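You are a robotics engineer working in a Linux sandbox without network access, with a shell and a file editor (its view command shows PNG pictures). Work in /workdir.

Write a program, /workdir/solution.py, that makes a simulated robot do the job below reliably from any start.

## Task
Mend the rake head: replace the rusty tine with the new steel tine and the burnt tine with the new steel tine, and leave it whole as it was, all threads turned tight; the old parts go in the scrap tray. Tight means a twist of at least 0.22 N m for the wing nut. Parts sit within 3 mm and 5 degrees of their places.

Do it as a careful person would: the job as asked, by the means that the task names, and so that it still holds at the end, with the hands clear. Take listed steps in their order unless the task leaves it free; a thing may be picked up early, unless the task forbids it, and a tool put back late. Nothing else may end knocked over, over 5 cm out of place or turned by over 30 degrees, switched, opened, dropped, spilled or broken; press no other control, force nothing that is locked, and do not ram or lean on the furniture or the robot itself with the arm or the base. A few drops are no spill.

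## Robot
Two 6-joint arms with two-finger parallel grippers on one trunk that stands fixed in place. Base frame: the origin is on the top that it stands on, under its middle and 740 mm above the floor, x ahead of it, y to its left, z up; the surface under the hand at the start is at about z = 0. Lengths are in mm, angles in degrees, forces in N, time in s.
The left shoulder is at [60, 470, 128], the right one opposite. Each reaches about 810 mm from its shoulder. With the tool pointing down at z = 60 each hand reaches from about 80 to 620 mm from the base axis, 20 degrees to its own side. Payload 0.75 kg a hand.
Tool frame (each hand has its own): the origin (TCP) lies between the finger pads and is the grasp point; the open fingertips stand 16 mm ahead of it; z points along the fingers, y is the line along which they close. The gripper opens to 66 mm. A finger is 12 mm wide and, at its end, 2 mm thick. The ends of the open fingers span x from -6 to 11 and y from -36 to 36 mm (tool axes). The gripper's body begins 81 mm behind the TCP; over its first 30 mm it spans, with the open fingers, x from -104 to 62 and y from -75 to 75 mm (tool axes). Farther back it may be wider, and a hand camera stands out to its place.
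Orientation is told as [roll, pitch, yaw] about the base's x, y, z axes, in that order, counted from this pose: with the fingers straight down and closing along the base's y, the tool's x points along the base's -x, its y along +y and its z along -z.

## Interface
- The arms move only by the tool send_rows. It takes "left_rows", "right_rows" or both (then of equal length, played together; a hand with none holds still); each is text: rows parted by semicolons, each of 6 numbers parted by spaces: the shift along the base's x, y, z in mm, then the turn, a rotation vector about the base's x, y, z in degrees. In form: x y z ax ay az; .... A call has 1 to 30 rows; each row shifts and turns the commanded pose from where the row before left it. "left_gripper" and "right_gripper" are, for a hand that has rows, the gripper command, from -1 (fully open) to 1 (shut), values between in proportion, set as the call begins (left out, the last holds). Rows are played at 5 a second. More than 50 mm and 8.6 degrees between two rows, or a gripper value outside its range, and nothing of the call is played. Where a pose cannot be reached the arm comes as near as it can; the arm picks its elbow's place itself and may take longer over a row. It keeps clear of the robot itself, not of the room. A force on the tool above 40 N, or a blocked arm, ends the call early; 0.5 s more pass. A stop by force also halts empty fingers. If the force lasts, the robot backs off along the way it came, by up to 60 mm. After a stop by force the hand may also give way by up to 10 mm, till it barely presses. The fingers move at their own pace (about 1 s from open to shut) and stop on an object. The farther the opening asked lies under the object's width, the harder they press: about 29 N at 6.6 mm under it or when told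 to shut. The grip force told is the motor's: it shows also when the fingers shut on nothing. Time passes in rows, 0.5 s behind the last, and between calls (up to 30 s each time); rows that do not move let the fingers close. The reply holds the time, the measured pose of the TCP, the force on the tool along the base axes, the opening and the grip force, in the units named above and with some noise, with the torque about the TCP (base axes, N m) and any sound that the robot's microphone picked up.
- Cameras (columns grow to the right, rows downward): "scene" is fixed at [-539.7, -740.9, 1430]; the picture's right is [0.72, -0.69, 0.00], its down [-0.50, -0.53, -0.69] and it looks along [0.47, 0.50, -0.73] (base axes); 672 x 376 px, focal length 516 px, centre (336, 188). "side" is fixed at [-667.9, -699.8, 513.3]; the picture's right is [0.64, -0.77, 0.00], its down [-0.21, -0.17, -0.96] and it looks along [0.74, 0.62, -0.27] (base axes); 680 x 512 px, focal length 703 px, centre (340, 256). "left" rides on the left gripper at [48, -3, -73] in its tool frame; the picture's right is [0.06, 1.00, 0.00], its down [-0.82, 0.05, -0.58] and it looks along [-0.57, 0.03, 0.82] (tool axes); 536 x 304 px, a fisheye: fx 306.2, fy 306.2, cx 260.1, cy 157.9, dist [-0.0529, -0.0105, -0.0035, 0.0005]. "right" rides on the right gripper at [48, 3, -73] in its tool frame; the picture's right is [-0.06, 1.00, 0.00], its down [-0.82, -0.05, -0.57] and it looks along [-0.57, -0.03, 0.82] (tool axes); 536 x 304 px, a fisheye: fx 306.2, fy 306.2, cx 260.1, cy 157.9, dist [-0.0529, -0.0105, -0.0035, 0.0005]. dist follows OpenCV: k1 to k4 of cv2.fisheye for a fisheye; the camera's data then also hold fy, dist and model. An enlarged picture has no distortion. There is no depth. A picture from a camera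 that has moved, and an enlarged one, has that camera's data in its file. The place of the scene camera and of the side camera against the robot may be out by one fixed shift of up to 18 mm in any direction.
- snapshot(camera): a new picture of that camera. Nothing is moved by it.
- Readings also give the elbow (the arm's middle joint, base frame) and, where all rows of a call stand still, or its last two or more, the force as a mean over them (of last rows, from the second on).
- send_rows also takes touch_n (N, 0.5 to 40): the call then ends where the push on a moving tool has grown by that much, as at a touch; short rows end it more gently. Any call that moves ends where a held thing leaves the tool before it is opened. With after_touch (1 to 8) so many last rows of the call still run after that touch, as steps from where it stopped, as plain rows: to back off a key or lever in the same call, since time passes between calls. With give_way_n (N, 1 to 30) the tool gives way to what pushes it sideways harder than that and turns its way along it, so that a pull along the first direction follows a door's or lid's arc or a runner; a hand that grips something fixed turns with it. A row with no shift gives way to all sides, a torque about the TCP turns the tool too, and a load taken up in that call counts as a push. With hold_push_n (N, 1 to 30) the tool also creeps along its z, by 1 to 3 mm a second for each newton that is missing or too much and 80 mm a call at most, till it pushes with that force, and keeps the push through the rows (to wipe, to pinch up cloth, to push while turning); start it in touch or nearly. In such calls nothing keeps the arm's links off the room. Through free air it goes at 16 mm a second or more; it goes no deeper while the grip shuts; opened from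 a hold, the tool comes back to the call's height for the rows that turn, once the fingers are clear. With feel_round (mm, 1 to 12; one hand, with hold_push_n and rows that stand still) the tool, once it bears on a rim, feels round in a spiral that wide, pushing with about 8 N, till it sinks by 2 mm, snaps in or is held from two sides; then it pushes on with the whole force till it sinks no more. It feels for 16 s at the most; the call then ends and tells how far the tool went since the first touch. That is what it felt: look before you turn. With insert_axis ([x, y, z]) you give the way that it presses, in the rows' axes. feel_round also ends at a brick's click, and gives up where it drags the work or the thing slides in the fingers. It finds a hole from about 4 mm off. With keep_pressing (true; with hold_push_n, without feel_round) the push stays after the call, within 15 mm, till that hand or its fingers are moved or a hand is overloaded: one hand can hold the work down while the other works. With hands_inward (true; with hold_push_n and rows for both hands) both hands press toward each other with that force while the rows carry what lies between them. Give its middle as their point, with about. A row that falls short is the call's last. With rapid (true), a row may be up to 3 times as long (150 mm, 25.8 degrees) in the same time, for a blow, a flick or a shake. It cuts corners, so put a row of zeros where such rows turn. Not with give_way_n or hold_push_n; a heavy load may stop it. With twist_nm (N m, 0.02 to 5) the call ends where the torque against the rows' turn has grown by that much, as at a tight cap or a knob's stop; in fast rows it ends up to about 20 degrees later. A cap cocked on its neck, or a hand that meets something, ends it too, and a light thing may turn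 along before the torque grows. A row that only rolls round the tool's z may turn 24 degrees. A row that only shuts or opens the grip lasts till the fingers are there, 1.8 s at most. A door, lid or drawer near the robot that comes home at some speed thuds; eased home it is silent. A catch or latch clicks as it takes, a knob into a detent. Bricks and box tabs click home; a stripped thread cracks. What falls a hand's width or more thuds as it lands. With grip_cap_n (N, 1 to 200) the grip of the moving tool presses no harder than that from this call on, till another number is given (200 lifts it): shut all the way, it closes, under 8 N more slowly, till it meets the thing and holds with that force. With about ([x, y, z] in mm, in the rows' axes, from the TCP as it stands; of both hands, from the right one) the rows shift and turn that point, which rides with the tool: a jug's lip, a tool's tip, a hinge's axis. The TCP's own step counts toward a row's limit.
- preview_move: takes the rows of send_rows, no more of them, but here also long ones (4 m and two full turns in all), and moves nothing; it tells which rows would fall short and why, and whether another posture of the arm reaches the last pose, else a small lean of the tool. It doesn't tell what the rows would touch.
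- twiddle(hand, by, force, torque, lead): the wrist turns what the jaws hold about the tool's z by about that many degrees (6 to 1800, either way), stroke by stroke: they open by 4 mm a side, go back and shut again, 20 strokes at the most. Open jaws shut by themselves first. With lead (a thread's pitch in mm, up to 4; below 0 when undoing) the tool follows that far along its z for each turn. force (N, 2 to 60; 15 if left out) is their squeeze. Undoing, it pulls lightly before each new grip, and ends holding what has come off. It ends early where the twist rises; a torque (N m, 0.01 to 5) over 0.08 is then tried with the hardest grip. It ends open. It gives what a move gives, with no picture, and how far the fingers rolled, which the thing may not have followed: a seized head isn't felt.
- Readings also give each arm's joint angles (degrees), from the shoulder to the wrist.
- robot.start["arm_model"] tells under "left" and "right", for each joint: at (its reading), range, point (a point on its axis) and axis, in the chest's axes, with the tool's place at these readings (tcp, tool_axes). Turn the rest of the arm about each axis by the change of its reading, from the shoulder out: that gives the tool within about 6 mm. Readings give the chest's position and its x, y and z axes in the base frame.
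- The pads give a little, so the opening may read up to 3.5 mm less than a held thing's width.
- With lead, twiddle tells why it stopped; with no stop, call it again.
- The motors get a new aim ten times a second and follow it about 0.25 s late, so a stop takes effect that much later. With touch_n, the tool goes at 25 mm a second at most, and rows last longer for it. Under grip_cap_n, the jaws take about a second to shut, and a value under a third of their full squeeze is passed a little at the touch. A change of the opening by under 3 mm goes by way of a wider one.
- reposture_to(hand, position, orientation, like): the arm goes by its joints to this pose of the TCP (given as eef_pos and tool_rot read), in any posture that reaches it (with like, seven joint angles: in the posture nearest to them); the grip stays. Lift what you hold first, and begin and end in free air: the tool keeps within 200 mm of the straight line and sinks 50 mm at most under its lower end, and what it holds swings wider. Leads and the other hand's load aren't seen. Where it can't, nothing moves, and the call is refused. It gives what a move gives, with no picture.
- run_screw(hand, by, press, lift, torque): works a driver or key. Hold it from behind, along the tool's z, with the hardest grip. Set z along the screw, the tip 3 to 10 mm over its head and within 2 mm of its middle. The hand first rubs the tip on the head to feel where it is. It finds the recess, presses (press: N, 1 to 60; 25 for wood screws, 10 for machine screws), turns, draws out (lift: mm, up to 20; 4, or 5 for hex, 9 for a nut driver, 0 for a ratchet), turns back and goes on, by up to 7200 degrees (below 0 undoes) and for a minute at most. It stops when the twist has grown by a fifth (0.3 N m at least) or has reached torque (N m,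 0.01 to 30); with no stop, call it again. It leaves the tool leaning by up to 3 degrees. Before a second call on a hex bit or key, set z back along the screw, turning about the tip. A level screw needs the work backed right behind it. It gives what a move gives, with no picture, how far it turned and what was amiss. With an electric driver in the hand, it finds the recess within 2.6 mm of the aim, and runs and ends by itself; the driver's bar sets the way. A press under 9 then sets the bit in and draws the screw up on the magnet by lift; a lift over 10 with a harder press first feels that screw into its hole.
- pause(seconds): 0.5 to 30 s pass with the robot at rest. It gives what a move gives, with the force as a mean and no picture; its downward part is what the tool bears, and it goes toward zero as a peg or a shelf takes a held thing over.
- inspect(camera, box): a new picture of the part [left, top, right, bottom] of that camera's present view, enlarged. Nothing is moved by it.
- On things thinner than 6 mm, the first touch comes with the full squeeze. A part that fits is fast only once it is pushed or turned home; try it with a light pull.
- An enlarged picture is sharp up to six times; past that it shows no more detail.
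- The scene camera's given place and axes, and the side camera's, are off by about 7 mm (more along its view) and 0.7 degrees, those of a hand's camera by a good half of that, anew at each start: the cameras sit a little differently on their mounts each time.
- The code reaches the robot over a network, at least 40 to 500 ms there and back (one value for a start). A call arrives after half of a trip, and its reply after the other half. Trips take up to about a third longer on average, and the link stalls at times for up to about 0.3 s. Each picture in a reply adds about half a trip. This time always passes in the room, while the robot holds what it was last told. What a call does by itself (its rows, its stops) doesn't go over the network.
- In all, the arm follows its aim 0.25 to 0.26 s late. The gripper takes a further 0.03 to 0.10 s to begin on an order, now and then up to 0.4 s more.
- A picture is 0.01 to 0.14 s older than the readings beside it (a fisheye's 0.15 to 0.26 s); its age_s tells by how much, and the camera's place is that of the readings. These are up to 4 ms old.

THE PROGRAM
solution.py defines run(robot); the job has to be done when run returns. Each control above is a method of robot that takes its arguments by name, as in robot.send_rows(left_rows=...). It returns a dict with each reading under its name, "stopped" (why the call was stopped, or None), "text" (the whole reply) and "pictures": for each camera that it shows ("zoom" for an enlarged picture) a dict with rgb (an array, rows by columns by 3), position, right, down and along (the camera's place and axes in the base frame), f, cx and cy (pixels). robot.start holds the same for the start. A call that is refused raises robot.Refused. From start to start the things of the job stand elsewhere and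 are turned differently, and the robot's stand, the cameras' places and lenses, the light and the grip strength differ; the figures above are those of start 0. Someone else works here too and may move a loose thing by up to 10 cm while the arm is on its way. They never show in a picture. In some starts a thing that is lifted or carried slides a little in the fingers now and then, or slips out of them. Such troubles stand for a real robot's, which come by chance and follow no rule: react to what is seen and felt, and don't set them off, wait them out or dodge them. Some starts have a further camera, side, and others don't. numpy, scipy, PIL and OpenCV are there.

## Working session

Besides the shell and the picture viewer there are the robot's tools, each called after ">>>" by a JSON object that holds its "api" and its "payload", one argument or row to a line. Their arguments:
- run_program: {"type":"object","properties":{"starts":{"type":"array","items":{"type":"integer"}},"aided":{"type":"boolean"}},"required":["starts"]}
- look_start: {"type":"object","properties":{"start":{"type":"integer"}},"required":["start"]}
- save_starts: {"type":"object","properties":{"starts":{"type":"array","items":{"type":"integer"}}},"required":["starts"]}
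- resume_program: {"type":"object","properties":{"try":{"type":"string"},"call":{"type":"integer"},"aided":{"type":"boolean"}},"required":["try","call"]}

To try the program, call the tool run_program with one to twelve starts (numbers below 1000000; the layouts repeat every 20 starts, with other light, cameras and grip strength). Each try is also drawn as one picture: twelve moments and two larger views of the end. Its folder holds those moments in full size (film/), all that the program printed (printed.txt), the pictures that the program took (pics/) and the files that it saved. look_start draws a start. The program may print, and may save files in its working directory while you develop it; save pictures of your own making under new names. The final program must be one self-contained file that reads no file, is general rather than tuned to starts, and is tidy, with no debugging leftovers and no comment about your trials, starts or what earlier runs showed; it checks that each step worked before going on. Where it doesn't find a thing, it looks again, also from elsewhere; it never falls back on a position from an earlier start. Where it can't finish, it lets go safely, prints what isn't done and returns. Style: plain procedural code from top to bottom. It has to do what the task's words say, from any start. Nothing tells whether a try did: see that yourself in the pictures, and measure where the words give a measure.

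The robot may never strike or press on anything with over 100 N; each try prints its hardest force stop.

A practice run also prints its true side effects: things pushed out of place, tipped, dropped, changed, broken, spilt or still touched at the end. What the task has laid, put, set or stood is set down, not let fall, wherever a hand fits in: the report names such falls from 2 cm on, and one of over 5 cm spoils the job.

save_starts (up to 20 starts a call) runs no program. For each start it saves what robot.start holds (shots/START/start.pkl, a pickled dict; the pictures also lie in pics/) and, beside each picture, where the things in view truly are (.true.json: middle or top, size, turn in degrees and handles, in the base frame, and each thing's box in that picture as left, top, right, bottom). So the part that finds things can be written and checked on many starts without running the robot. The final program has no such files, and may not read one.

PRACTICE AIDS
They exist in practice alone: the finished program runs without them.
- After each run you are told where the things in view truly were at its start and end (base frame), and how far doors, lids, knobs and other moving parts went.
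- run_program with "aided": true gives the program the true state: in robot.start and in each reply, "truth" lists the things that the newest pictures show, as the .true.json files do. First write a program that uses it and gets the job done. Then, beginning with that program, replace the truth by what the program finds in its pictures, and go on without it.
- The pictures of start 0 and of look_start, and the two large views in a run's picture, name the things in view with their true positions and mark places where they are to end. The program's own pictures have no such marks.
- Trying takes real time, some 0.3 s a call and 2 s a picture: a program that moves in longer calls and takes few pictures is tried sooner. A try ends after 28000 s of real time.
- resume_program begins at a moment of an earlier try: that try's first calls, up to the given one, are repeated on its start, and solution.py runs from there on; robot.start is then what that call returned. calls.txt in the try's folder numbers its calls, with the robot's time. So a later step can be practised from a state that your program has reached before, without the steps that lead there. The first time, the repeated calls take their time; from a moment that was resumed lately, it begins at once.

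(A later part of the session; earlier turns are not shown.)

```bash
cd /workdir; cat src/a_base.py src/a_shapes.py src/b_model.py
```

```text
"""Mends the rake head: wing nuts off, keeper strip off, two tines changed, strip on, nuts tight.

Lengths are in mm, angles in degrees, poses are 4 x 4 matrices in the base frame. One Kalman filter
holds the errors of the joint readings, the cameras' mounts and the poses of all things. It is fed
by the edges that the hand cameras see, and every move is made in its corrected coordinates.
"""
from contextlib import suppress

import cv2
import numpy as np
from scipy.linalg import block_diag
from scipy.ndimage import gaussian_filter1d
from scipy.spatial.transform import Rotation

HANDS = ('left', 'right')
JOINTS = [0, 1, 3, 4, 5, 6]
RAD = np.pi / 180
UP = np.array([0., 0., 1.])
DOWN = np.diag([-1., 1., -1.])

WORLD = {}  # the robot, its last reading, and the filter's state and covariance
ARM = {}    # for each hand: its model, angles, commanded pose and friction
THING = {}  # for each thing: its shape, what carries it, its pose on that, its slot in the state


# ---------------------------------------------------------------- geometry

def rot(vector):
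    return cv2.Rodrigues(np.asarray(vector, float) * RAD)[0]


def rotvec(rotation):
    return Rotation.from_matrix(rotation).as_rotvec(degrees=True)


def frame(position=(0, 0, 0), rotation=np.eye(3)):
    pose = np.eye(4)
    pose[:3, :3], pose[:3, 3] = rotation, position
    return pose


def apply(pose, points):
    return np.asarray(points, float) @ pose[:3, :3].T + pose[:3, 3]


def inverse(pose):
    return frame(-pose[:3, 3] @ pose[:3, :3], pose[:3, :3].T)


def skew(v):
    return np.array([[0, -v[2], v[1]], [v[2], 0, -v[0]], [-v[1], v[0], 0]])


def norm(vectors):
    return np.linalg.norm(vectors, axis=-1)


def unit(vectors):
    return vectors / (norm(vectors)[..., None] + 1e-9)


def squared_up(rotation):
    u, _, v = np.linalg.svd(rotation)
    return u @ v


def yaw_of(pose):
    """The heading of a pose, read from its y axis so that it suits things and hands alike."""
    return np.arctan2(-pose[0, 1], pose[1, 1]) / RAD


def tilt_of(pose):
    return np.arccos(np.clip(pose[2, 2], -1, 1)) / RAD


def upright(position, yaw=0.):
    return frame(position, rot(UP * yaw))


def raised(pose, height):
    return frame(UP * height) @ pose


def gap(pose, goal):
    """The shift and the turn that lead from a pose to a goal."""
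    return np.r_[goal[:3, 3] - pose[:3, 3], rotvec(goal[:3, :3] @ pose[:3, :3].T)]


# ---------------------------------------------------------------- the shapes of the things

TABLE, GREEN, TAN, BROWN, RED, PINK, UNKNOWN = range(7)
CHROMA = np.array([[-.22, .22], [-.38, -.2], [.2, -.42], [.42, -.5], [.75, -.05], [.36, 0], [0, 0]])  # log R/G, log B/G

STUDS = (-160, 0, 160)
TINE_HOLES = range(-180, 181, 40)
BEAM_TOP, STRIP_SEAT, NUT_SEAT, STUD_TOP = 108, 120, 134, 148
TINE_LENGTH, HEAD_HEIGHT = 97, 12
TRAY_FLOOR = 4
STRIP_HEIGHT, PITCH = 14, 1.25


def outline(corners, spacing, *more):
    """Samples (point, direction, and whatever more is given) along a line of corners."""
    rows = []
    for a, b in zip(np.array(corners[:-1], float), np.array(corners[1:], float)):
        count = max(1, round(norm(b - a) / spacing))
        rows += [[*a + (b - a) * (i + .5) / count, *unit(b - a), *more] for i in range(count)]
    return rows


def rectangle(x0, x1, y0, y1, z):
    return [(x0, y0, z), (x0, y1, z), (x1, y1, z), (x1, y0, z), (x0, y0, z)]


def lathe(profile, rims):
    """The contour of a turned part, from its (radius, height) profile and the corners that show as rims.

    A sample shows while the cosine between its facing and the way to the eye is within its two bounds.
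    """
    rows = []
    for i, ((r0, z0), (r1, z1)) in enumerate(zip(profile, profile[1:])):
        for angle in np.arange(0, 360, 10):
            turn = rot(UP * angle)
            facing = turn @ unit(np.array([z0 - z1, 0., r1 - r0]))
            rows += outline([turn @ (r0, 0, z0), turn @ (r1, 0, z1)], 1.5, *facing, -.07, .07)
            rows += [[*turn @ (profile[k][0], 0, profile[k][1]), *turn[:, 1], *facing, 0, 1]
                     for k in (i, i + 1) if rims.get(k) in (i, 'both')]
    return rows


def wings(profile, half):
    """The contour of two flat wings along y, from their (radius, height) profile and half thickness."""
    rows = []
    for side in (-1, 1):
        for x in (-half, half):
            rows += outline([(x, side * r, z) for r, z in profile], 1.2, np.sign(x), 0, 0, 0, 1)
        for (r0, z0), (r1, z1) in zip(profile, profile[1:]):
            corners = [(-half, side * r0, z0), (-half, side * r1, z1), (half, side * r1, z1), (half, side * r0, z0)]
            rows += outline(corners + corners[:1], 1.5, *unit(np.array([0., side * (z0 - z1), r1 - r0])), .1, 1)
    return rows


def mirrored(boxes):
    return [box for k, x0, x1, y0, y1, z0, z1 in boxes
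            for box in ((k, x0, x1, y0, y1, z0, z1), (k, x0, x1, -y1, -y0, z0, z1))]


def shape(boxes, contour=(), **more):
    """Boxes are (colour, x0, x1, y0, y1, z0, z1); those of a known colour give edges. A shape may also have

    patches: flat faces (colour, x0, x1, y0, y1, z) by which it is told from afar;
    shows: the score from which it counts as seen;  grip: the opening that is read while it is held;
    rests: its poses when it lies along y on a level surface.
    """
    edges, hull = [], []
    for colour, x0, x1, y0, y1, z0, z1 in boxes:
        if colour != UNKNOWN:
            posts = [[(x, y, z0), (x, y, z1)] for x in (x0, x1) for y in (y0, y1)]
            for corners in posts + [rectangle(x0, x1, y0, y1, z) for z in (z0, z1)]:
                edges += outline(corners, 3.5, 0)
        hull += [(x, y, z) for x in np.linspace(x0, x1, 2 + int(x1 - x0) // 20)
                 for y in np.linspace(y0, y1, 2 + int(y1 - y0) // 20) for z in np.linspace(z0, z1, 2 + int(z1 - z0) // 30)]
    return dict(more, boxes=np.array(boxes, float), edges=np.array(edges), hull=np.array(hull), contour=np.array(contour))


STAND = shape([(BROWN, -45, 45, -250, 250, 0, 12), (BROWN, 45, 154, -25, 25, 0, 12),
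               (UNKNOWN, 126, 156, -27, 27, 12, 100)]
              + mirrored([(BROWN, -34.6, 34.6, 197.4, 235.3, 12, 80), (BROWN, -34.6, -21, 197.4, 235.3, 80, 99.6),
                          (BROWN, 21, 34.6, 197.4, 235.3, 80, 99.6), (BROWN, -21, 21, 221, 235.3, 80, 99.6)]),
              patches=[(GREEN, -15, 15, -205, 205, NUT_SEAT), (GREEN, 20, 150, -13, 13, 102)], shows=.45)
RAKE = shape([(TAN, -20, 20, -220, 220, 80, BEAM_TOP), (UNKNOWN, 20, 152, -14, 14, 80, BEAM_TOP)]
             + [(UNKNOWN, -4, 4, y - 4, y + 4, BEAM_TOP, STUD_TOP) for y in STUDS]
             + [(UNKNOWN, -6.5, 6.5, y - 6.5, y + 6.5, BEAM_TOP, STRIP_SEAT - .1) for y in TINE_HOLES]
             + [(UNKNOWN, -4, 4, y - 4, y + 4, 23, 80) for y in TINE_HOLES])
STRIP = shape([(GREEN, -15, 15, -205, 205, 0, STRIP_HEIGHT)], patches=[(GREEN, -15, 15, -205, 205, 10)], shows=.6)
STRIP_END = shape([(GREEN, -15, 15, -45, 160, 0, STRIP_HEIGHT)], grip=29)
BLOCK = shape([(BROWN, -45, 45, -50, 50, 0, 70)], patches=[(BROWN, -50, 50, -52, 52, 35)], shows=.64)
TRAY = shape(mirrored([(UNKNOWN, -73, 73, 73, 78, 0, 30)]) + [(UNKNOWN, x, x + 5, -78, 78, 0, 30) for x in (-73, 68)],
             patches=[(RED, -76, 76, -80, 80, 16)], shows=.55)
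HAND = shape([(UNKNOWN, -104, 62, -75, 75, -125, -81)])
TRUNK = shape([(UNKNOWN, -46, 46, -46, 46, 0, 75), (UNKNOWN, -25, 25, -25, 25, 75, 700)]
              + mirrored([(UNKNOWN, -45, 165, 365, 575, 0, 70), (UNKNOWN, -10, 130, 400, 540, 70, 250)]))
NUT = shape([(UNKNOWN, -8.5, 8.5, -8.5, 8.5, 0, 11), (UNKNOWN, -2.2, 2.2, -20, 20, 2, 21)],
            lathe([(4.6, 10.7), (8.1, 10.4), (8.4, 9.7), (8.4, 0)], {0: 0, 1: 0, 3: 2})
            + wings([(6.5, 10.7), (12.1, 20), (17, 21), (20, 17.6), (19.6, 10.8), (14, 3.8), (8.3, 2.2)], 2.15),
            shows=.42, grip=37.3,
            rests=[upright((0, 0, 0), yaw) @ rest for yaw in (0, 180, 25, 205, -25, 155) for rest in (
                frame(), frame((-10, 0, 12.5), rot((0, 120, 0))),
                *[frame((-10, 0, 8.4), rot((0, 90, 0)) @ rot(UP * roll)) for roll in (-18, 18)])])
TINE = shape([(UNKNOWN, -6.5, 6.5, -6.5, 6.5, -HEAD_HEIGHT, 0), (UNKNOWN, -3.5, 3.5, -3.5, 3.5, -TINE_LENGTH, -HEAD_HEIGHT)],
             lathe([(5.5, 0), (6.5, -1), (6.5, -12)], {0: 0, 2: 1}) + lathe([(3.5, -22), (3.5, -81), (1.2, -97)], {2: 1}),
             shows=.36, grip=11.5,
             rests=[upright((0, 0, 0), yaw) @ frame((0, y, 7), rot((-87.5, 0, 0))) for y in (43, 35, 51) for yaw in (0, 180)])
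STRIP_HOLE = shape([], lathe([(4.6, 0), (6, 0)], {0: 0}), shows=.42)
BEAM_HOLE = shape([], lathe([(4, 0), (6, 0)], {0: 0}), shows=.42)
STUD = shape([], lathe([(2.8, 0), (2.9, 0), (4, -1.5), (4, -14)], {0: 0}), shows=.42)


def fingers(opening):
    """The fingers as stepped boxes, and the outline of their dark tips with the step in brightness across it."""
    rows, y = [], opening / 2 - .19
    for side in (-1, 1):
        for corners, spacing in (([(7.5, y, 16), (0, y, 16.1)], .5), ([(-1.8, y + .2, 14.1), (-12.26, y + 3.2, -14)], 2),
                                 ([(12.8, y + 10.7, -4), (9, y + 3.85, 13.7)], 2)):
            rows += outline([(x, side * across, z) for x, across, z in corners], spacing, -side * .5)
    steps = [(UNKNOWN, -1.5 - .37 * b, 9 + .215 * b, y - .5 + .1 * a, y + 3.5 + .39 * b, 16.5 - b, 16.5 - a)
             for a, b in ((0, 4), (4, 10), (10, 18), (18, 28), (28, 40), (40, 52), (52, 64))]
    return shape(mirrored(steps + [(UNKNOWN, -30, 29, y + 2, y + 36, -81, -47)]), tips=np.array(rows))


# ---------------------------------------------------------------- the arms and the filter

JOINT_OFFSET = [1.5, 1.5, 1.5, 2.5, 2.5, 4]  # spread of each reading's fixed error
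JOINT_FLEX = [0, .8, .8, .4, .5, 0]          # ... of its error under the arm's weight
JOINT_DRIFT = [.1, .12, .15, .2, .2, .25]    # ... of what changes from posture to posture
JOINT_PLAY = [.1, .05, .05, .1, .1, .15]     # ... of what changes with the way it last turned

# The friction model of an arm: each joint's dead band, its fixed sag, its sag under weight, and a drift in height.
FRICTION_GUESS = [.27, .7, .45, .12, .25, .25] + [0, -.1, .3, 0, -1.3, .3] + [0] * 6 + [0]
FRICTION_SPREAD = [.08, .2, .2, .06, .1, .1] + [.1, .3, .3, .1, .6, .3] + [0, .5, .5, .3, 1, 0] + [3]
FRICTION_DRIFT = [.005] * 6 + [.02, .03, .03, .02, .04, .04] + [0] * 6 + [.35]


def kinematics(hand, angles):
    """The tool's pose at these angles, and the twist that one degree of each joint gives."""
    arm, pose, twists = ARM[hand], np.eye(4), []
    for axis, point, angle in zip(arm['axes'], arm['points'], angles - arm['zero']):
        direction, turn = pose[:3, :3] @ axis, rot(axis * angle)
        twists.append([*skew(apply(pose, point)) @ direction * RAD, *direction])
        pose = pose @ frame(point - turn @ point, turn)
    return pose @ arm['tool'], np.array(twists).T


def jacobian(twists, point):
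    return np.vstack([twists[:3] - skew(point) @ twists[3:] * RAD, twists[3:]])


def angles_for(hand, goal, angles):
    """The joint angles near the given ones that put the tool at the goal, or None."""
    for _ in range(25):
        pose, twists = kinematics(hand, angles)
        error = gap(pose, goal)
        if np.abs(error).max() < .005:
            return angles
        step = np.linalg.lstsq(jacobian(twists, pose[:3, 3]), error, rcond=None)[0]
        angles = angles + step * min(1, 15 / np.abs(step).max())
    return None


def levers(hand, angles):
    """How hard the hand's weight turns each joint, as a share of the most it can."""
    pose, twists = kinematics(hand, angles)
    return jacobian(twists, apply(pose, (0, 0, -100)))[2] / RAD / 500


def misreading(hand, angles):
    """The matrix that turns an arm's part of the state into the errors of its joint readings."""
    return np.hstack([np.eye(6), np.eye(6), np.diag(levers(hand, angles)), np.diag(ARM[hand]['heading'])])


def joint_errors(hand, angles):
    return misreading(hand, angles) @ WORLD['state'][ARM[hand]['slot']]


def new_slot(spread):
    start = len(WORLD['state'])
    WORLD['state'] = np.r_[WORLD['state'], np.zeros(len(spread))]
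    WORLD['cov'] = block_diag(WORLD['cov'], np.diag(np.square(spread)))
    return np.arange(start, start + len(spread))


def note(name, form, on, pose, spread=0):
    """Notes a thing afresh at a pose on its carrier (None: the table), known to within a spread."""
    slot = THING[name]['slot'] if name in THING else new_slot(np.zeros(6))
    WORLD['state'][slot] = WORLD['cov'][slot] = WORLD['cov'][:, slot] = 0
    THING[name] = dict(shape=form, on=on, pose=pose, slot=slot)
    loosen(name, spread)


def loosen(name, spread):
    slot = THING[name]['slot']
    WORLD['cov'][slot, slot] += np.square(spread)


def unsettle(hand, millimetres):
    """Makes the filter less sure of where a hand truly is."""
    slot = ARM[hand]['slot'][:6]
    WORLD['cov'][slot, slot] += np.square(JOINT_DRIFT) * millimetres ** 2


def put(name, on, pose):
    """Notes a known thing on a carrier, at a pose in the base frame."""
    note(name, THING[name]['shape'], on, inverse(pose_of(on)) @ pose)


def lose(name):
    """Notes that a thing has to be searched for, beginning where it was last."""
    put(name, None, pose_of(name))
    THING[name]['lost'] = True


def whereabouts(name):
    return 'lost' if 'lost' in THING[name] else THING[name]['on'] or 'table'


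def locate(name):
    """The true pose of a hand or a thing, and the twist that each number of the state gives it."""
    state = WORLD['state']
    if name is None:
        return np.eye(4), np.zeros((6, len(state)))
    if name in HANDS:
        arm, effect = ARM[name], np.zeros((6, len(state)))
        matrix = misreading(name, arm['angles'])
        pose, twists = kinematics(name, arm['angles'] + matrix @ state[arm['slot']])
        effect[:, arm['slot']] = twists @ matrix
        return pose, effect
    thing = THING[name]
    pose, effect = locate(thing['on'])
    offset = state[thing['slot']]
    pose = pose @ thing['pose'] @ frame(offset[:3], rot(offset[3:]))
    turn = pose[:3, :3]
    effect[:, thing['slot']] += np.block([[turn, skew(pose[:3, 3]) @ turn * RAD], [0 * turn, turn]])
    return pose, effect


def pose_of(name):
    return locate(name)[0]


def memory():
    """All that the filter believes now, for recall."""
    return WORLD['state'].copy(), WORLD['cov'].copy(), {name: dict(thing) for name, thing in THING.items()}


def recall(belief):
    WORLD['state'], WORLD['cov'] = belief[0].copy(), belief[1].copy()
    THING.clear()
    THING.update({name: dict(thing) for name, thing in belief[2].items()})


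def set_read_pose(hand, pose, guess):
    """Takes in a new reading of a tool's pose; the farther it went, the less its drift is known."""
    arm = ARM[hand]
    angles = angles_for(hand, pose, guess)
    angles = guess if angles is None else angles
    moved = angles - arm['angles']
    arm['heading'] = np.clip(arm['heading'] + moved / .15, -1, 1)
    kept, slot = np.exp(-norm(moved * [1, 1, 1, .5, .5, .1]) / 60), arm['slot'][:6]
    WORLD['state'][slot] *= kept
    WORLD['cov'][slot] *= kept
    WORLD['cov'][:, slot] *= kept
    WORLD['cov'][slot, slot] += (1 - kept ** 2) * np.square(JOINT_DRIFT)
    arm['angles'] = angles


def read_pose(reading, hand):
    turn = Rotation.from_euler('xyz', reading[hand + '_tool_rot'], degrees=True).as_matrix()
    return frame(reading[hand + '_eef_pos'], turn @ DOWN)


def camera_pose(picture):
    return frame(picture['position'], squared_up(np.column_stack([picture[k] for k in ('right', 'down', 'along')])))


def reading_of(hand, name):
    return WORLD['reading'][hand + '_' + name]


def gripping(hand):
    return reading_of(hand, 'grasp_force') > 3


def take_reading(reading):
    WORLD['reading'] = reading
    for hand in HANDS:
        set_read_pose(hand, read_pose(reading, hand), np.array(reading_of(hand, 'joint angles'))[JOINTS])
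        THING[hand + ' fingers']['shape'] = fingers(reading_of(hand, 'gripper_width'))


def set_up(robot):
    start = robot.start
    WORLD.update(robot=robot, reading=start, state=np.zeros(0), cov=np.zeros((0, 0)))
    ARM.clear()
    THING.clear()
    chest = frame(start['chest position'], squared_up(np.transpose(start['chest axes'])))
    for hand in HANDS:
        model, pose, picture = start['arm_model'][hand], read_pose(start, hand), start['pictures'][hand]
        axes, points, zero, limits = (np.array(model[k], float)[JOINTS] for k in ('axis', 'point', 'at', 'range'))
        ARM[hand] = dict(
            axes=unit(axes) @ chest[:3, :3].T, points=apply(chest, points), zero=zero, limits=limits,
            tool=chest @ frame(model['tcp'], squared_up(np.transpose(model['tool_axes']))),
            angles=zero, heading=np.zeros(6), lens=lens_of(picture), mount=inverse(pose) @ camera_pose(picture),
            friction=np.array(FRICTION_GUESS, float), friction_cov=np.diag(np.square(FRICTION_SPREAD)),
            command=frame(pose[:3, 3] + UP * 3, DOWN) if tilt_of(pose) > 176 and abs(yaw_of(pose)) < 2 else pose,
            slot=new_slot(JOINT_DRIFT + JOINT_OFFSET + JOINT_FLEX + JOINT_PLAY))
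        mount = ARM[hand]['mount']
        note(hand + ' mount', shape([]), hand, frame(mount[:3, 3]), [4, 4, 6, .5, .5, .5])
        note(hand + ' camera', shape([]), hand + ' mount', frame(rotation=mount[:3, :3]))
        note(hand + ' body', HAND, hand, frame())
        note(hand + ' fingers', fingers(66), hand, frame())
    note('trunk', TRUNK, None, frame())
    take_reading(start)
```

```bash
cd /workdir; cat src/c_sight.py
```

```text
# ---------------------------------------------------------------- pictures

def lens_of(picture):
    return dict(f=picture['f'], centre=np.array([picture['cx'], picture['cy']]) - .5, dist=picture.get('dist'),
                size=np.array(picture['rgb'].shape[1::-1]))


def fisheye(angle, k):
    s = angle * angle
    return 1 + s * (k[0] + s * (k[1] + s * (k[2] + s * k[3])))


def project(view, points):
    q = apply(inverse(view['pose']), points)
    if view['dist'] is None:
        scale = 1 / np.maximum(q[..., 2], 1e-3)
    else:
        radius = norm(q[..., :2]) + 1e-9
        angle = np.arctan2(radius, q[..., 2])
        scale = np.where(angle < 1.35, angle * fisheye(angle, view['dist']), 100) / radius
    return q[..., :2] * (scale * view['f'])[..., None] + view['centre']


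def rays(view, pixels):
    plane = (pixels - view['centre']) / view['f']
    if view['dist'] is not None:
        radius = angle = norm(plane) + 1e-9
        for _ in range(6):
            angle = np.minimum(radius / fisheye(angle, view['dist']), 1.5)
        plane = plane * (np.tan(angle) / radius)[..., None]
    return unit(np.concatenate([plane, np.ones_like(plane[..., :1])], -1)) @ view['pose'][:3, :3].T


def sample(image, pixels):
    """The image at a two-dimensional array of pixel places; zero outside of it."""
    return cv2.remap(image, np.clip(pixels, -9, 9999).astype(np.float32), None, cv2.INTER_LINEAR)


def chroma(rgb):
    level = np.log(rgb + 6)
    return level[..., ::2] - level[..., 1:2]


def features(rgb):
    return np.concatenate([np.log(rgb.mean(-1, keepdims=True) + 20), chroma(rgb)], -1)


def view_of(hand, picture):
    set_read_pose(hand, camera_pose(picture) @ inverse(ARM[hand]['mount']), ARM[hand]['angles'])
    return dict(lens_of(picture), hand=hand, rgb=picture['rgb'].astype(np.float32), pose=pose_of(hand + ' camera'))


def take(hand, around=None, width=170):
    """A new picture from a hand: the whole view, or so many pixels round a point, enlarged."""
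    if around is None:
        return view_of(hand, WORLD['robot'].snapshot(camera=hand)['pictures'][hand])
    lens = dict(ARM[hand]['lens'], pose=pose_of(hand + ' camera'))
    corner = np.clip(project(lens, around) - width / 2, 0, lens['size'] - width).astype(int).tolist()
    box = corner + [corner[0] + width, corner[1] + width]
    return view_of(hand, WORLD['robot'].inspect(camera=hand, box=box)['pictures']['zoom'])


# ---------------------------------------------------------------- fitting the shapes to their edges

def solids(leave_out=()):
    """The boxes of the things, each lot with the transform that leads into its frame."""
    return {name: (inverse(pose_of(name)), thing['shape']['boxes'])
            for name, thing in THING.items() if len(thing['shape']['boxes']) and name not in leave_out and 'lost' not in thing}


def cast(bodies, origin, directions):
    """How far each ray goes among the bodies, the colour that it meets, and whether that faces up."""
    reach = np.where(directions[:, 2] < -1e-3, -origin[2] / np.minimum(directions[:, 2], -1e-3), np.inf)
    colour, level = np.where(reach < 900, TABLE, UNKNOWN), np.ones(len(reach), bool)
    for into, boxes in bodies:
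        local = (directions @ into[:3, :3].T + 1e-9)[:, None]
        low, high = ((boxes[:, k::2] - apply(into, origin)) / local for k in (1, 2))
        faces, leave = np.minimum(low, high), np.maximum(low, high).min(-1)
        hits = np.where((leave > faces.max(-1)) & (faces.max(-1) > 0), faces.max(-1), np.inf)
        nearer, box = hits.min(1) < reach, hits.argmin(1)
        colour = np.where(nearer, boxes[box, 0].astype(int), colour)
        level = np.where(nearer, faces[np.arange(len(box)), box].argmax(-1) == 2, level)
        reach = np.minimum(reach, hits.min(1))
    return reach, colour, level


def visible_edges(view, name, bodies):
    """The edge samples of a thing that should show, with the change of colour expected across each.

    Side faces take on the colour of what is near them, so they count against the table only.
    """
    pose, eye = pose_of(name), view['pose'][:3, 3]
    edges = THING[name]['shape'].get('tips', THING[name]['shape']['edges'])
    local, along, brightness = edges[:, :3], edges[:, 3:6] @ pose[:3, :3].T, edges[:, 6]
    points = apply(pose, local)
    pixels, distance = project(view, points), norm(points - eye)
    tangent = project(view, points + along / 2) - pixels
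    keep = (pixels > 4).all(1) & (pixels < view['size'] - 5).all(1) & (norm(tangent) > .1 * view['f'] / distance)
    local, points, pixels, distance, brightness, tangent = (
        a[keep] for a in (local, points, pixels, distance, brightness, unit(tangent)))
    normal = tangent[:, ::-1] * [1, -1]
    others = [body for other, body in bodies.items() if other != name]
    by_colour = brightness == 0
    keep = cast(others, eye, unit(points - eye))[0] > distance - .5
    keep &= ~by_colour | (cast(bodies.values(), eye, unit(points - eye))[0] > distance - .3)
    _, (far_a, a, b, far_b), level = zip(*(cast(bodies.values(), eye, rays(view, pixels + normal * s)) for s in (-3, -.3, .3, 3)))
    keep &= ~by_colour | ((a != b) & (a != UNKNOWN) & (b != UNKNOWN) & (a == far_a) & (b == far_b)
                          & ((a == TABLE) | (b == TABLE) | (level[1] & level[2])))
    change = np.column_stack([brightness, (CHROMA[b] - CHROMA[a]) * by_colour[:, None]])
    return [a[keep] for a in (local, pixels, tangent, normal, change)]


def match_edges(view, pixels, tangent, normal, change, reach):
    """Where each edge really lies, sought along its normal, and whether it was found."""
    steps = np.arange(-np.ceil(reach.max()) - 5, np.ceil(reach.max()) + 5.1, .5)
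    line = pixels[:, None] + steps[None, :, None] * normal[:, None]
    profile = sum(sample(view['rgb'], line + k * tangent[:, None]) for k in (-1, 0, 1)) / 3
    smooth = gaussian_filter1d(profile, 1.5, axis=1)
    feature = features(smooth)
    rise, way = feature[:, 8:] - feature[:, :-8], unit(change)
    strength = (rise * way[:, None]).sum(-1) - .7 * np.abs(np.cross(rise, way[:, None])[..., 0])
    strength = strength / norm(change)[:, None]
    score = np.tanh(strength) * np.exp(-.3 * (steps[4:-4] / reach[:, None]) ** 2)
    best = np.where(np.abs(steps[4:-4]) <= reach[:, None], score, -1).argmax(1).clip(2, len(steps) - 11)
    rows = np.arange(len(best))
    window = profile[rows[:, None], best[:, None] + np.arange(-2, 11)]
    a, b = window[:, :2].mean(1), window[:, -2:].mean(1)
    by_colour = change[:, 0] == 0
    axis = unit(np.where(by_colour[:, None], unit(b) - unit(a), b - a))
    contrast = ((b - a) * axis).sum(1)
    share = (((window - a[:, None]) * axis[:, None]).sum(-1) / np.maximum(contrast, 1e-3)[:, None]).clip(-.1, 1.1)
    offset = steps[best + 4] + (.5 - share.mean(1)) * 6.5
    found = (strength[rows, best] > .3) & (contrast > 4) & (~by_colour | (np.minimum(a.max(1), b.max(1)) > 35))
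    return pixels + normal * offset[:, None], found


def linearise(view, name, local, normal):
    """The pixels of a thing's points, and how each number of the state moves them along the normals."""
    view['pose'], camera_effect = locate(view['hand'] + ' camera')
    pose, effect = locate(name)
    points = apply(pose, local)
    pixels = project(view, points)
    slope = np.column_stack([((project(view, points + step / 100) - pixels) * normal).sum(1) * 100
                             for step in np.eye(3)])
    return pixels, np.hstack([slope, np.cross(points, slope) * RAD]) @ (effect - camera_effect), norm(slope)


def gain(slopes, weights):
    """The Kalman gain for measurements with these slopes and weights."""
    cov = WORLD['cov']
    return np.linalg.solve(np.eye(len(cov)) + cov @ ((slopes.T * weights) @ slopes), cov) @ (slopes.T * weights)


def learn(slopes, errors, weights):
    factor = gain(slopes, weights)
    cov = WORLD['cov'] - factor @ slopes @ WORLD['cov']
    WORLD.update(state=WORLD['state'] + factor @ errors, cov=(cov + cov.T) / 2)


def fit(view, names, needed=()):
    """Fits the named things to a picture. It is undone unless the needed ones were seen well.

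    The errors along one edge go together, so the filter is told to grow less sure than their number suggests.
    """
    prior, share = WORLD['state'].copy(), {}
    for narrowing in (1, .6, .35, .2, .1, 0):
        view['pose'], bodies, matches = pose_of(view['hand'] + ' camera'), solids([view['hand'] + ' body', 'trunk']), {}
        for name in names:
            local, pixels, tangent, normal, change = visible_edges(view, name, bodies)
            if len(local) >= 8:
                slopes = linearise(view, name, local, normal)[1]
                spread = np.sqrt(((slopes @ WORLD['cov']) * slopes).sum(1).clip(0))
                reach = 3 + narrowing * np.minimum(3 * spread, 45)
                seen, found = match_edges(view, pixels, tangent, normal, change, reach)
                matches[name] = local, normal, seen, found, reach
        for softness in (2, 3, 4, 6) if matches else ():
            parts = []
            for name, (local, normal, seen, found, reach) in matches.items():
                pixels, slopes, scale = linearise(view, name, local, normal)
                error, noise = ((seen - pixels) * normal).sum(1), np.hypot(.4, .15 * scale)
                width = np.maximum(reach / softness, 2 * noise)
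                parts.append((slopes, error, found / (1 + (error / width) ** 2) ** 2 / (.4 * noise * width)))
                share[name] = np.mean(found & (np.abs(error) < 2 * noise))
            slopes, errors, weights = (np.concatenate(part) for part in zip(*parts))
            WORLD['state'] = prior + gain(slopes, weights) @ (errors + slopes @ (WORLD['state'] - prior))
    view.update(share=share, matches=matches)
    good = bool(matches) and all(name in matches and share[name] > .45 for name in needed)
    if good:
        learn(slopes, 0 * errors, weights / 12)
    else:
        WORLD['state'] = prior
    view['pose'] = pose_of(view['hand'] + ' camera')
    return good


def beside_fingers(view):
    """1 where a picture is clear of the hand's own fingers, else 0."""
    grid = np.stack(np.meshgrid(*[np.arange(1.5, size, 4) for size in view['size']]), -1)
    reach, colour, _ = cast([solids()[view['hand'] + ' fingers']], view['pose'][:3, 3], rays(view, grid.reshape(-1, 2)))
    clear = ((colour != UNKNOWN) | (reach > 150)).reshape(grid.shape[:2]).astype(np.float32)
    return cv2.resize(cv2.erode(clear, np.ones((3, 3))), view['size'].tolist())


def pinpoint(view, form, start, spread, floor):
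    """How well a small part's contour meets a picture, and at which pose within a spread round a start.

    Whatever of it is below the floor is taken as hidden.
    """
    contour, spread = form['contour'], np.array(spread, float)
    eye, draw = view['pose'][:3, 3], np.random.default_rng(0)
    scale = view['f'] / norm(start[:3, 3] - eye)
    clear = 1 if gripping(view['hand']) else beside_fingers(view)[..., None]
    mean, width, shown = np.zeros(6), np.eye(6), 0.
    for blur in np.geomspace(.55 * scale, 1, 7).clip(1):
        image = features(cv2.GaussianBlur(view['rgb'], None, blur))
        slopes = [cv2.Sobel(image, -1, *way) * clear * blur / 8 for way in ((1, 0), (0, 1))]
        pose = start @ frame((mean * spread)[:3], rot((mean * spread)[3:]))
        points = apply(pose, contour[:, :3])
        facing = (contour[:, 6:9] @ pose[:3, :3].T * unit(eye - points)).sum(1)
        pixels = project(view, points)
        tangent = project(view, points + contour[:, 3:6] @ pose[:3, :3].T / 2) - pixels
        keep = (facing > contour[:, 9]) & (facing < contour[:, 10]) & (points[:, 2] > floor)
        keep &= (pixels > 2).all(1) & (pixels < view['size'] - 3).all(1)
        if keep.sum() < 12:
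            return 0., start
        weight, (tx, ty) = norm(tangent[keep]), unit(tangent[keep]).T[..., None]
        trials = mean + draw.normal(size=(1200, 6)) @ width.T
        turns = Rotation.from_rotvec((trials * spread)[:, 3:], degrees=True).as_matrix()
        places = project(view, apply(start, contour[keep, :3] @ turns.swapaxes(1, 2) + (trials * spread)[:, None, :3]))
        gx, gy = (sample(slope, places) for slope in slopes)
        strength = (norm(gx * ty - gy * tx) - norm(gx * tx + gy * ty)).clip(0)
        scores = strength / (strength + .04) @ weight / weight.sum()
        best = np.argsort(.002 * (trials ** 2).sum(1) - scores)[:40]
        width = np.linalg.cholesky(1.2 * np.cov(trials[best].T) + .1 * width @ width.T)
        mean, shown = trials[best].mean(0), scores[best].mean()
    return shown, start @ frame((mean * spread)[:3], rot((mean * spread)[3:]))


def spot(view, form, guesses, spread, floor=-1, enough=.52):
    """The pose at which a picture shows a small part, sought from one guess after another; or None."""
    score, pose = form['shows'], None
    for guess in guesses:
        score, pose = max((score, pose), pinpoint(view, form, guess, spread, floor), key=lambda trial: trial[0])
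        if score > enough:
            break
    return pose


def see(view, name, guesses, spread, floor=-1, enough=.52):
    """Spots a part and notes it where it shows, on the same carrier; returns whether it does."""
    pose = spot(view, THING[name]['shape'], guesses, spread, floor, enough)
    if pose is not None:
        put(name, THING[name]['on'], pose)
    return pose is not None


def confirm(view, name, point, seen, depth=np.inf):
    """Tells the filter where a point of a thing shows: well across the line of sight, to within a depth along it."""
    pose, effect = locate(name)
    axes = np.linalg.svd([seen - view['pose'][:3, 3]])[2]
    error = axes @ (seen - apply(pose, point))
    unsettle(view['hand'], .7 * norm(error[1:]))
    learn(axes @ jacobian(effect - locate(view['hand'] + ' camera')[1], seen)[:3], error, 1 / np.square([depth, .2, .2]))
    view['pose'] = pose_of(view['hand'] + ' camera')


def anchor(view, name, form, point, floor=-1):
    """Spots a stud, a hole or a head at a point of a thing and tells the filter; returns whether it shows."""
    pose = spot(view, form, [pose_of(name) @ frame(point)], [2.5, 2.5, 0, 0, 0, 0], floor)
    if pose is not None:
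        confirm(view, name, point, pose[:3, 3])
    return pose is not None


def look(hand, needed=()):
    """Takes a picture and fits the wooden parts and the open fingers; view['good'] tells if the needed ones showed."""
    view, names = take(hand), [name for name in solids() if len(THING[name]['shape']['edges'])]
    view['good'] = fit(view, names + [hand + ' fingers'] * (not gripping(hand)), needed)
    return view


# ---------------------------------------------------------------- finding things from afar

def colour_map(view, colour):
    """1 where a picture has the colour, -1 where it has another, 0 where it is too dark or the fingers hide it."""
    rgb = cv2.GaussianBlur(view['rgb'], None, 1)
    nearest = norm(chroma(rgb)[:, :, None] - CHROMA).argmin(-1)
    same = np.isin(nearest, {BROWN: [TAN, BROWN], RED: [RED, PINK]}.get(colour, colour))
    return np.where(rgb.max(-1) < 45, 0, 2 * same - 1).astype(np.float32) * beside_fingers(view)


def share_in(view, colour, points):
    """The share of these points that have a colour, of those that show."""
    evidence = sample(colour_map(view, colour), project(view, points)[None])
    return (evidence > .5).sum() / max((np.abs(evidence) > .5).sum(), len(points) / 5)


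def oddities(view):
    """Where something small stands out from a plain, level surface, and which way it is longest."""
    plain = cv2.medianBlur(view['rgb'].astype(np.uint8), 31).astype(np.float32)
    odd = norm(features(cv2.GaussianBlur(view['rgb'], None, 1)) - features(plain)) > .2
    pixels, eye = np.argwhere(odd)[:, ::-1], view['pose'][:3, 3]
    directions = rays(view, pixels)
    reach, colour, level = cast(solids([view['hand'] + ' body']).values(), eye, directions)
    odd[odd] = (colour != UNKNOWN) & level
    labels = cv2.connectedComponents(cv2.dilate(odd.astype(np.uint8), np.ones((5, 5))))[1][tuple(pixels.T[::-1])]
    for label in np.unique(labels[labels > 0]):
        part = (labels == label) & (colour != UNKNOWN) & level
        height = np.median(eye[2] + reach[part] * directions[part, 2])
        points = eye + directions[part] * ((height + 6 - eye[2]) / directions[part, 2:])
        middle = points.mean(0)
        if 60 < part.sum() * (norm(middle - eye) / view['f']) ** 2 < 2500 and part.sum() > 8:
            _, sizes, axes = np.linalg.svd(points - middle, full_matrices=False)
            yield upright((*middle[:2], height), np.arctan2(-axes[0, 0], axes[0, 1]) / RAD), 3.5 * sizes[0] / part.sum() ** .5


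def table_grid(height, step):
    x, y = np.meshgrid(np.arange(0, 600, step), np.arange(-700, 700, step), indexing='ij')
    return np.stack([x, y, np.full(x.shape, float(height))], -1)


def distance_to(bodies, points):
    """How far each point is from the nearest of the bodies."""
    least = np.full(points.shape[:-1], np.inf)
    for into, boxes in bodies:
        local = apply(into, points)[..., None, :]
        least = np.minimum(least, norm(np.maximum(boxes[:, 1::2] - local, local - boxes[:, 2::2]).clip(0)).min(-1))
    return least


def search(view, name, form, yaws, step=4):
    """The upright pose on the table at which a shape's patches best meet a picture's colours, or None."""
    places = table_grid(0, step)
    scores = np.zeros((len(yaws), *places.shape[:2]), np.float32)
    others = solids([n for n in THING if carrier_of(n) in (name, *HANDS)])
    for weight, (colour, x0, x1, y0, y1, height) in zip((1, .25), form['patches']):
        evidence = sample(colour_map(view, colour), project(view, table_grid(height, step)))
        half = int(np.hypot(max(-x0, x1), max(-y0, y1)) + 20) // step
        cells = np.stack(np.meshgrid(*[np.arange(-half, half + 1) * step] * 2, [0], indexing='ij'), -1)[:, :, 0]
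        for score, yaw in zip(scores, yaws):
            local = cells @ rot(UP * yaw)
            outside = np.maximum(np.array([x0, y0]) - local[..., :2], local[..., :2] - [x1, y1]).max(-1)
            inner, ring = outside < 0, (outside > step) & (outside < 18)
            kernel = (inner / inner.sum() - .7 * ring / ring.sum()).astype(np.float32)
            score += weight * cv2.filter2D(evidence, -1, kernel, borderType=cv2.BORDER_CONSTANT)
    scores[:, distance_to(others.values(), places) < 25] = -1
    turn, i, j = np.unravel_index(scores.argmax(), scores.shape)
    return upright(places[i, j], yaws[turn]) if scores.max() > form['shows'] else None


def carrier_of(name):
    """The hand or the thing on the table that a thing rests on in the end."""
    return name if name in HANDS or THING[name]['on'] is None else carrier_of(THING[name]['on'])


def sighted(view, name, seen):
    """Tells the filter that a picture shows a thing at about this place and heading."""
    pose, effect = locate(name)
    slopes = jacobian(effect - locate(view['hand'] + ' camera')[1], pose[:3, 3])[[0, 1, 5]]
    learn(slopes, gap(pose, seen)[[0, 1, 5]], 1 / np.square([6, 6, 2]))
    view['pose'] = pose_of(view['hand'] + ' camera')


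def find_fingers(view):
    """Finds where a camera really sits on its hand, from the dark tips of the fingers; returns whether they show."""
    before, name, slot = memory(), view['hand'] + ' fingers', THING[view['hand'] + ' mount']['slot'][:3]
    local, _, _, normal, change = visible_edges(view, name, {})
    grid = np.meshgrid(np.arange(-14, 14, .8), np.arange(-14, 14, .8), np.arange(-24, 24, 2))
    shifts = np.stack(grid, -1).reshape(-1, 3) @ ARM[view['hand']]['mount'][:3, :3].T
    pixels = project(view, apply(pose_of(name), local - shifts[:, None]))
    level = features(cv2.GaussianBlur(view['rgb'], None, 1))[..., 0]
    rise = (sample(level, pixels + 2 * normal) - sample(level, pixels - 2 * normal)) / change[:, 0]
    learn(np.eye(len(WORLD['state']))[slot], shifts[np.tanh(rise).mean(1).argmax()], np.full(3, 2.))
    if fit(view, [name], [name]) and view['share'][name] > .75:
        return True
    recall(before)
    return False


def best_fit(view, names, guesses):
    """Fits things from each of several guesses at the first one's pose; keeps the best, if any is good."""
    before = memory()
    score, belief = .6, before
    for guess in guesses:
        sighted(view, names[0], guess)
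        if fit(view, names, names[:1]) and view['share'][names[0]] > score:
            score, belief = view['share'][names[0]], memory()
        recall(before)
        if score > .88:
            break
    recall(belief)
    view['pose'] = pose_of(view['hand'] + ' camera')
    return belief is not before
```

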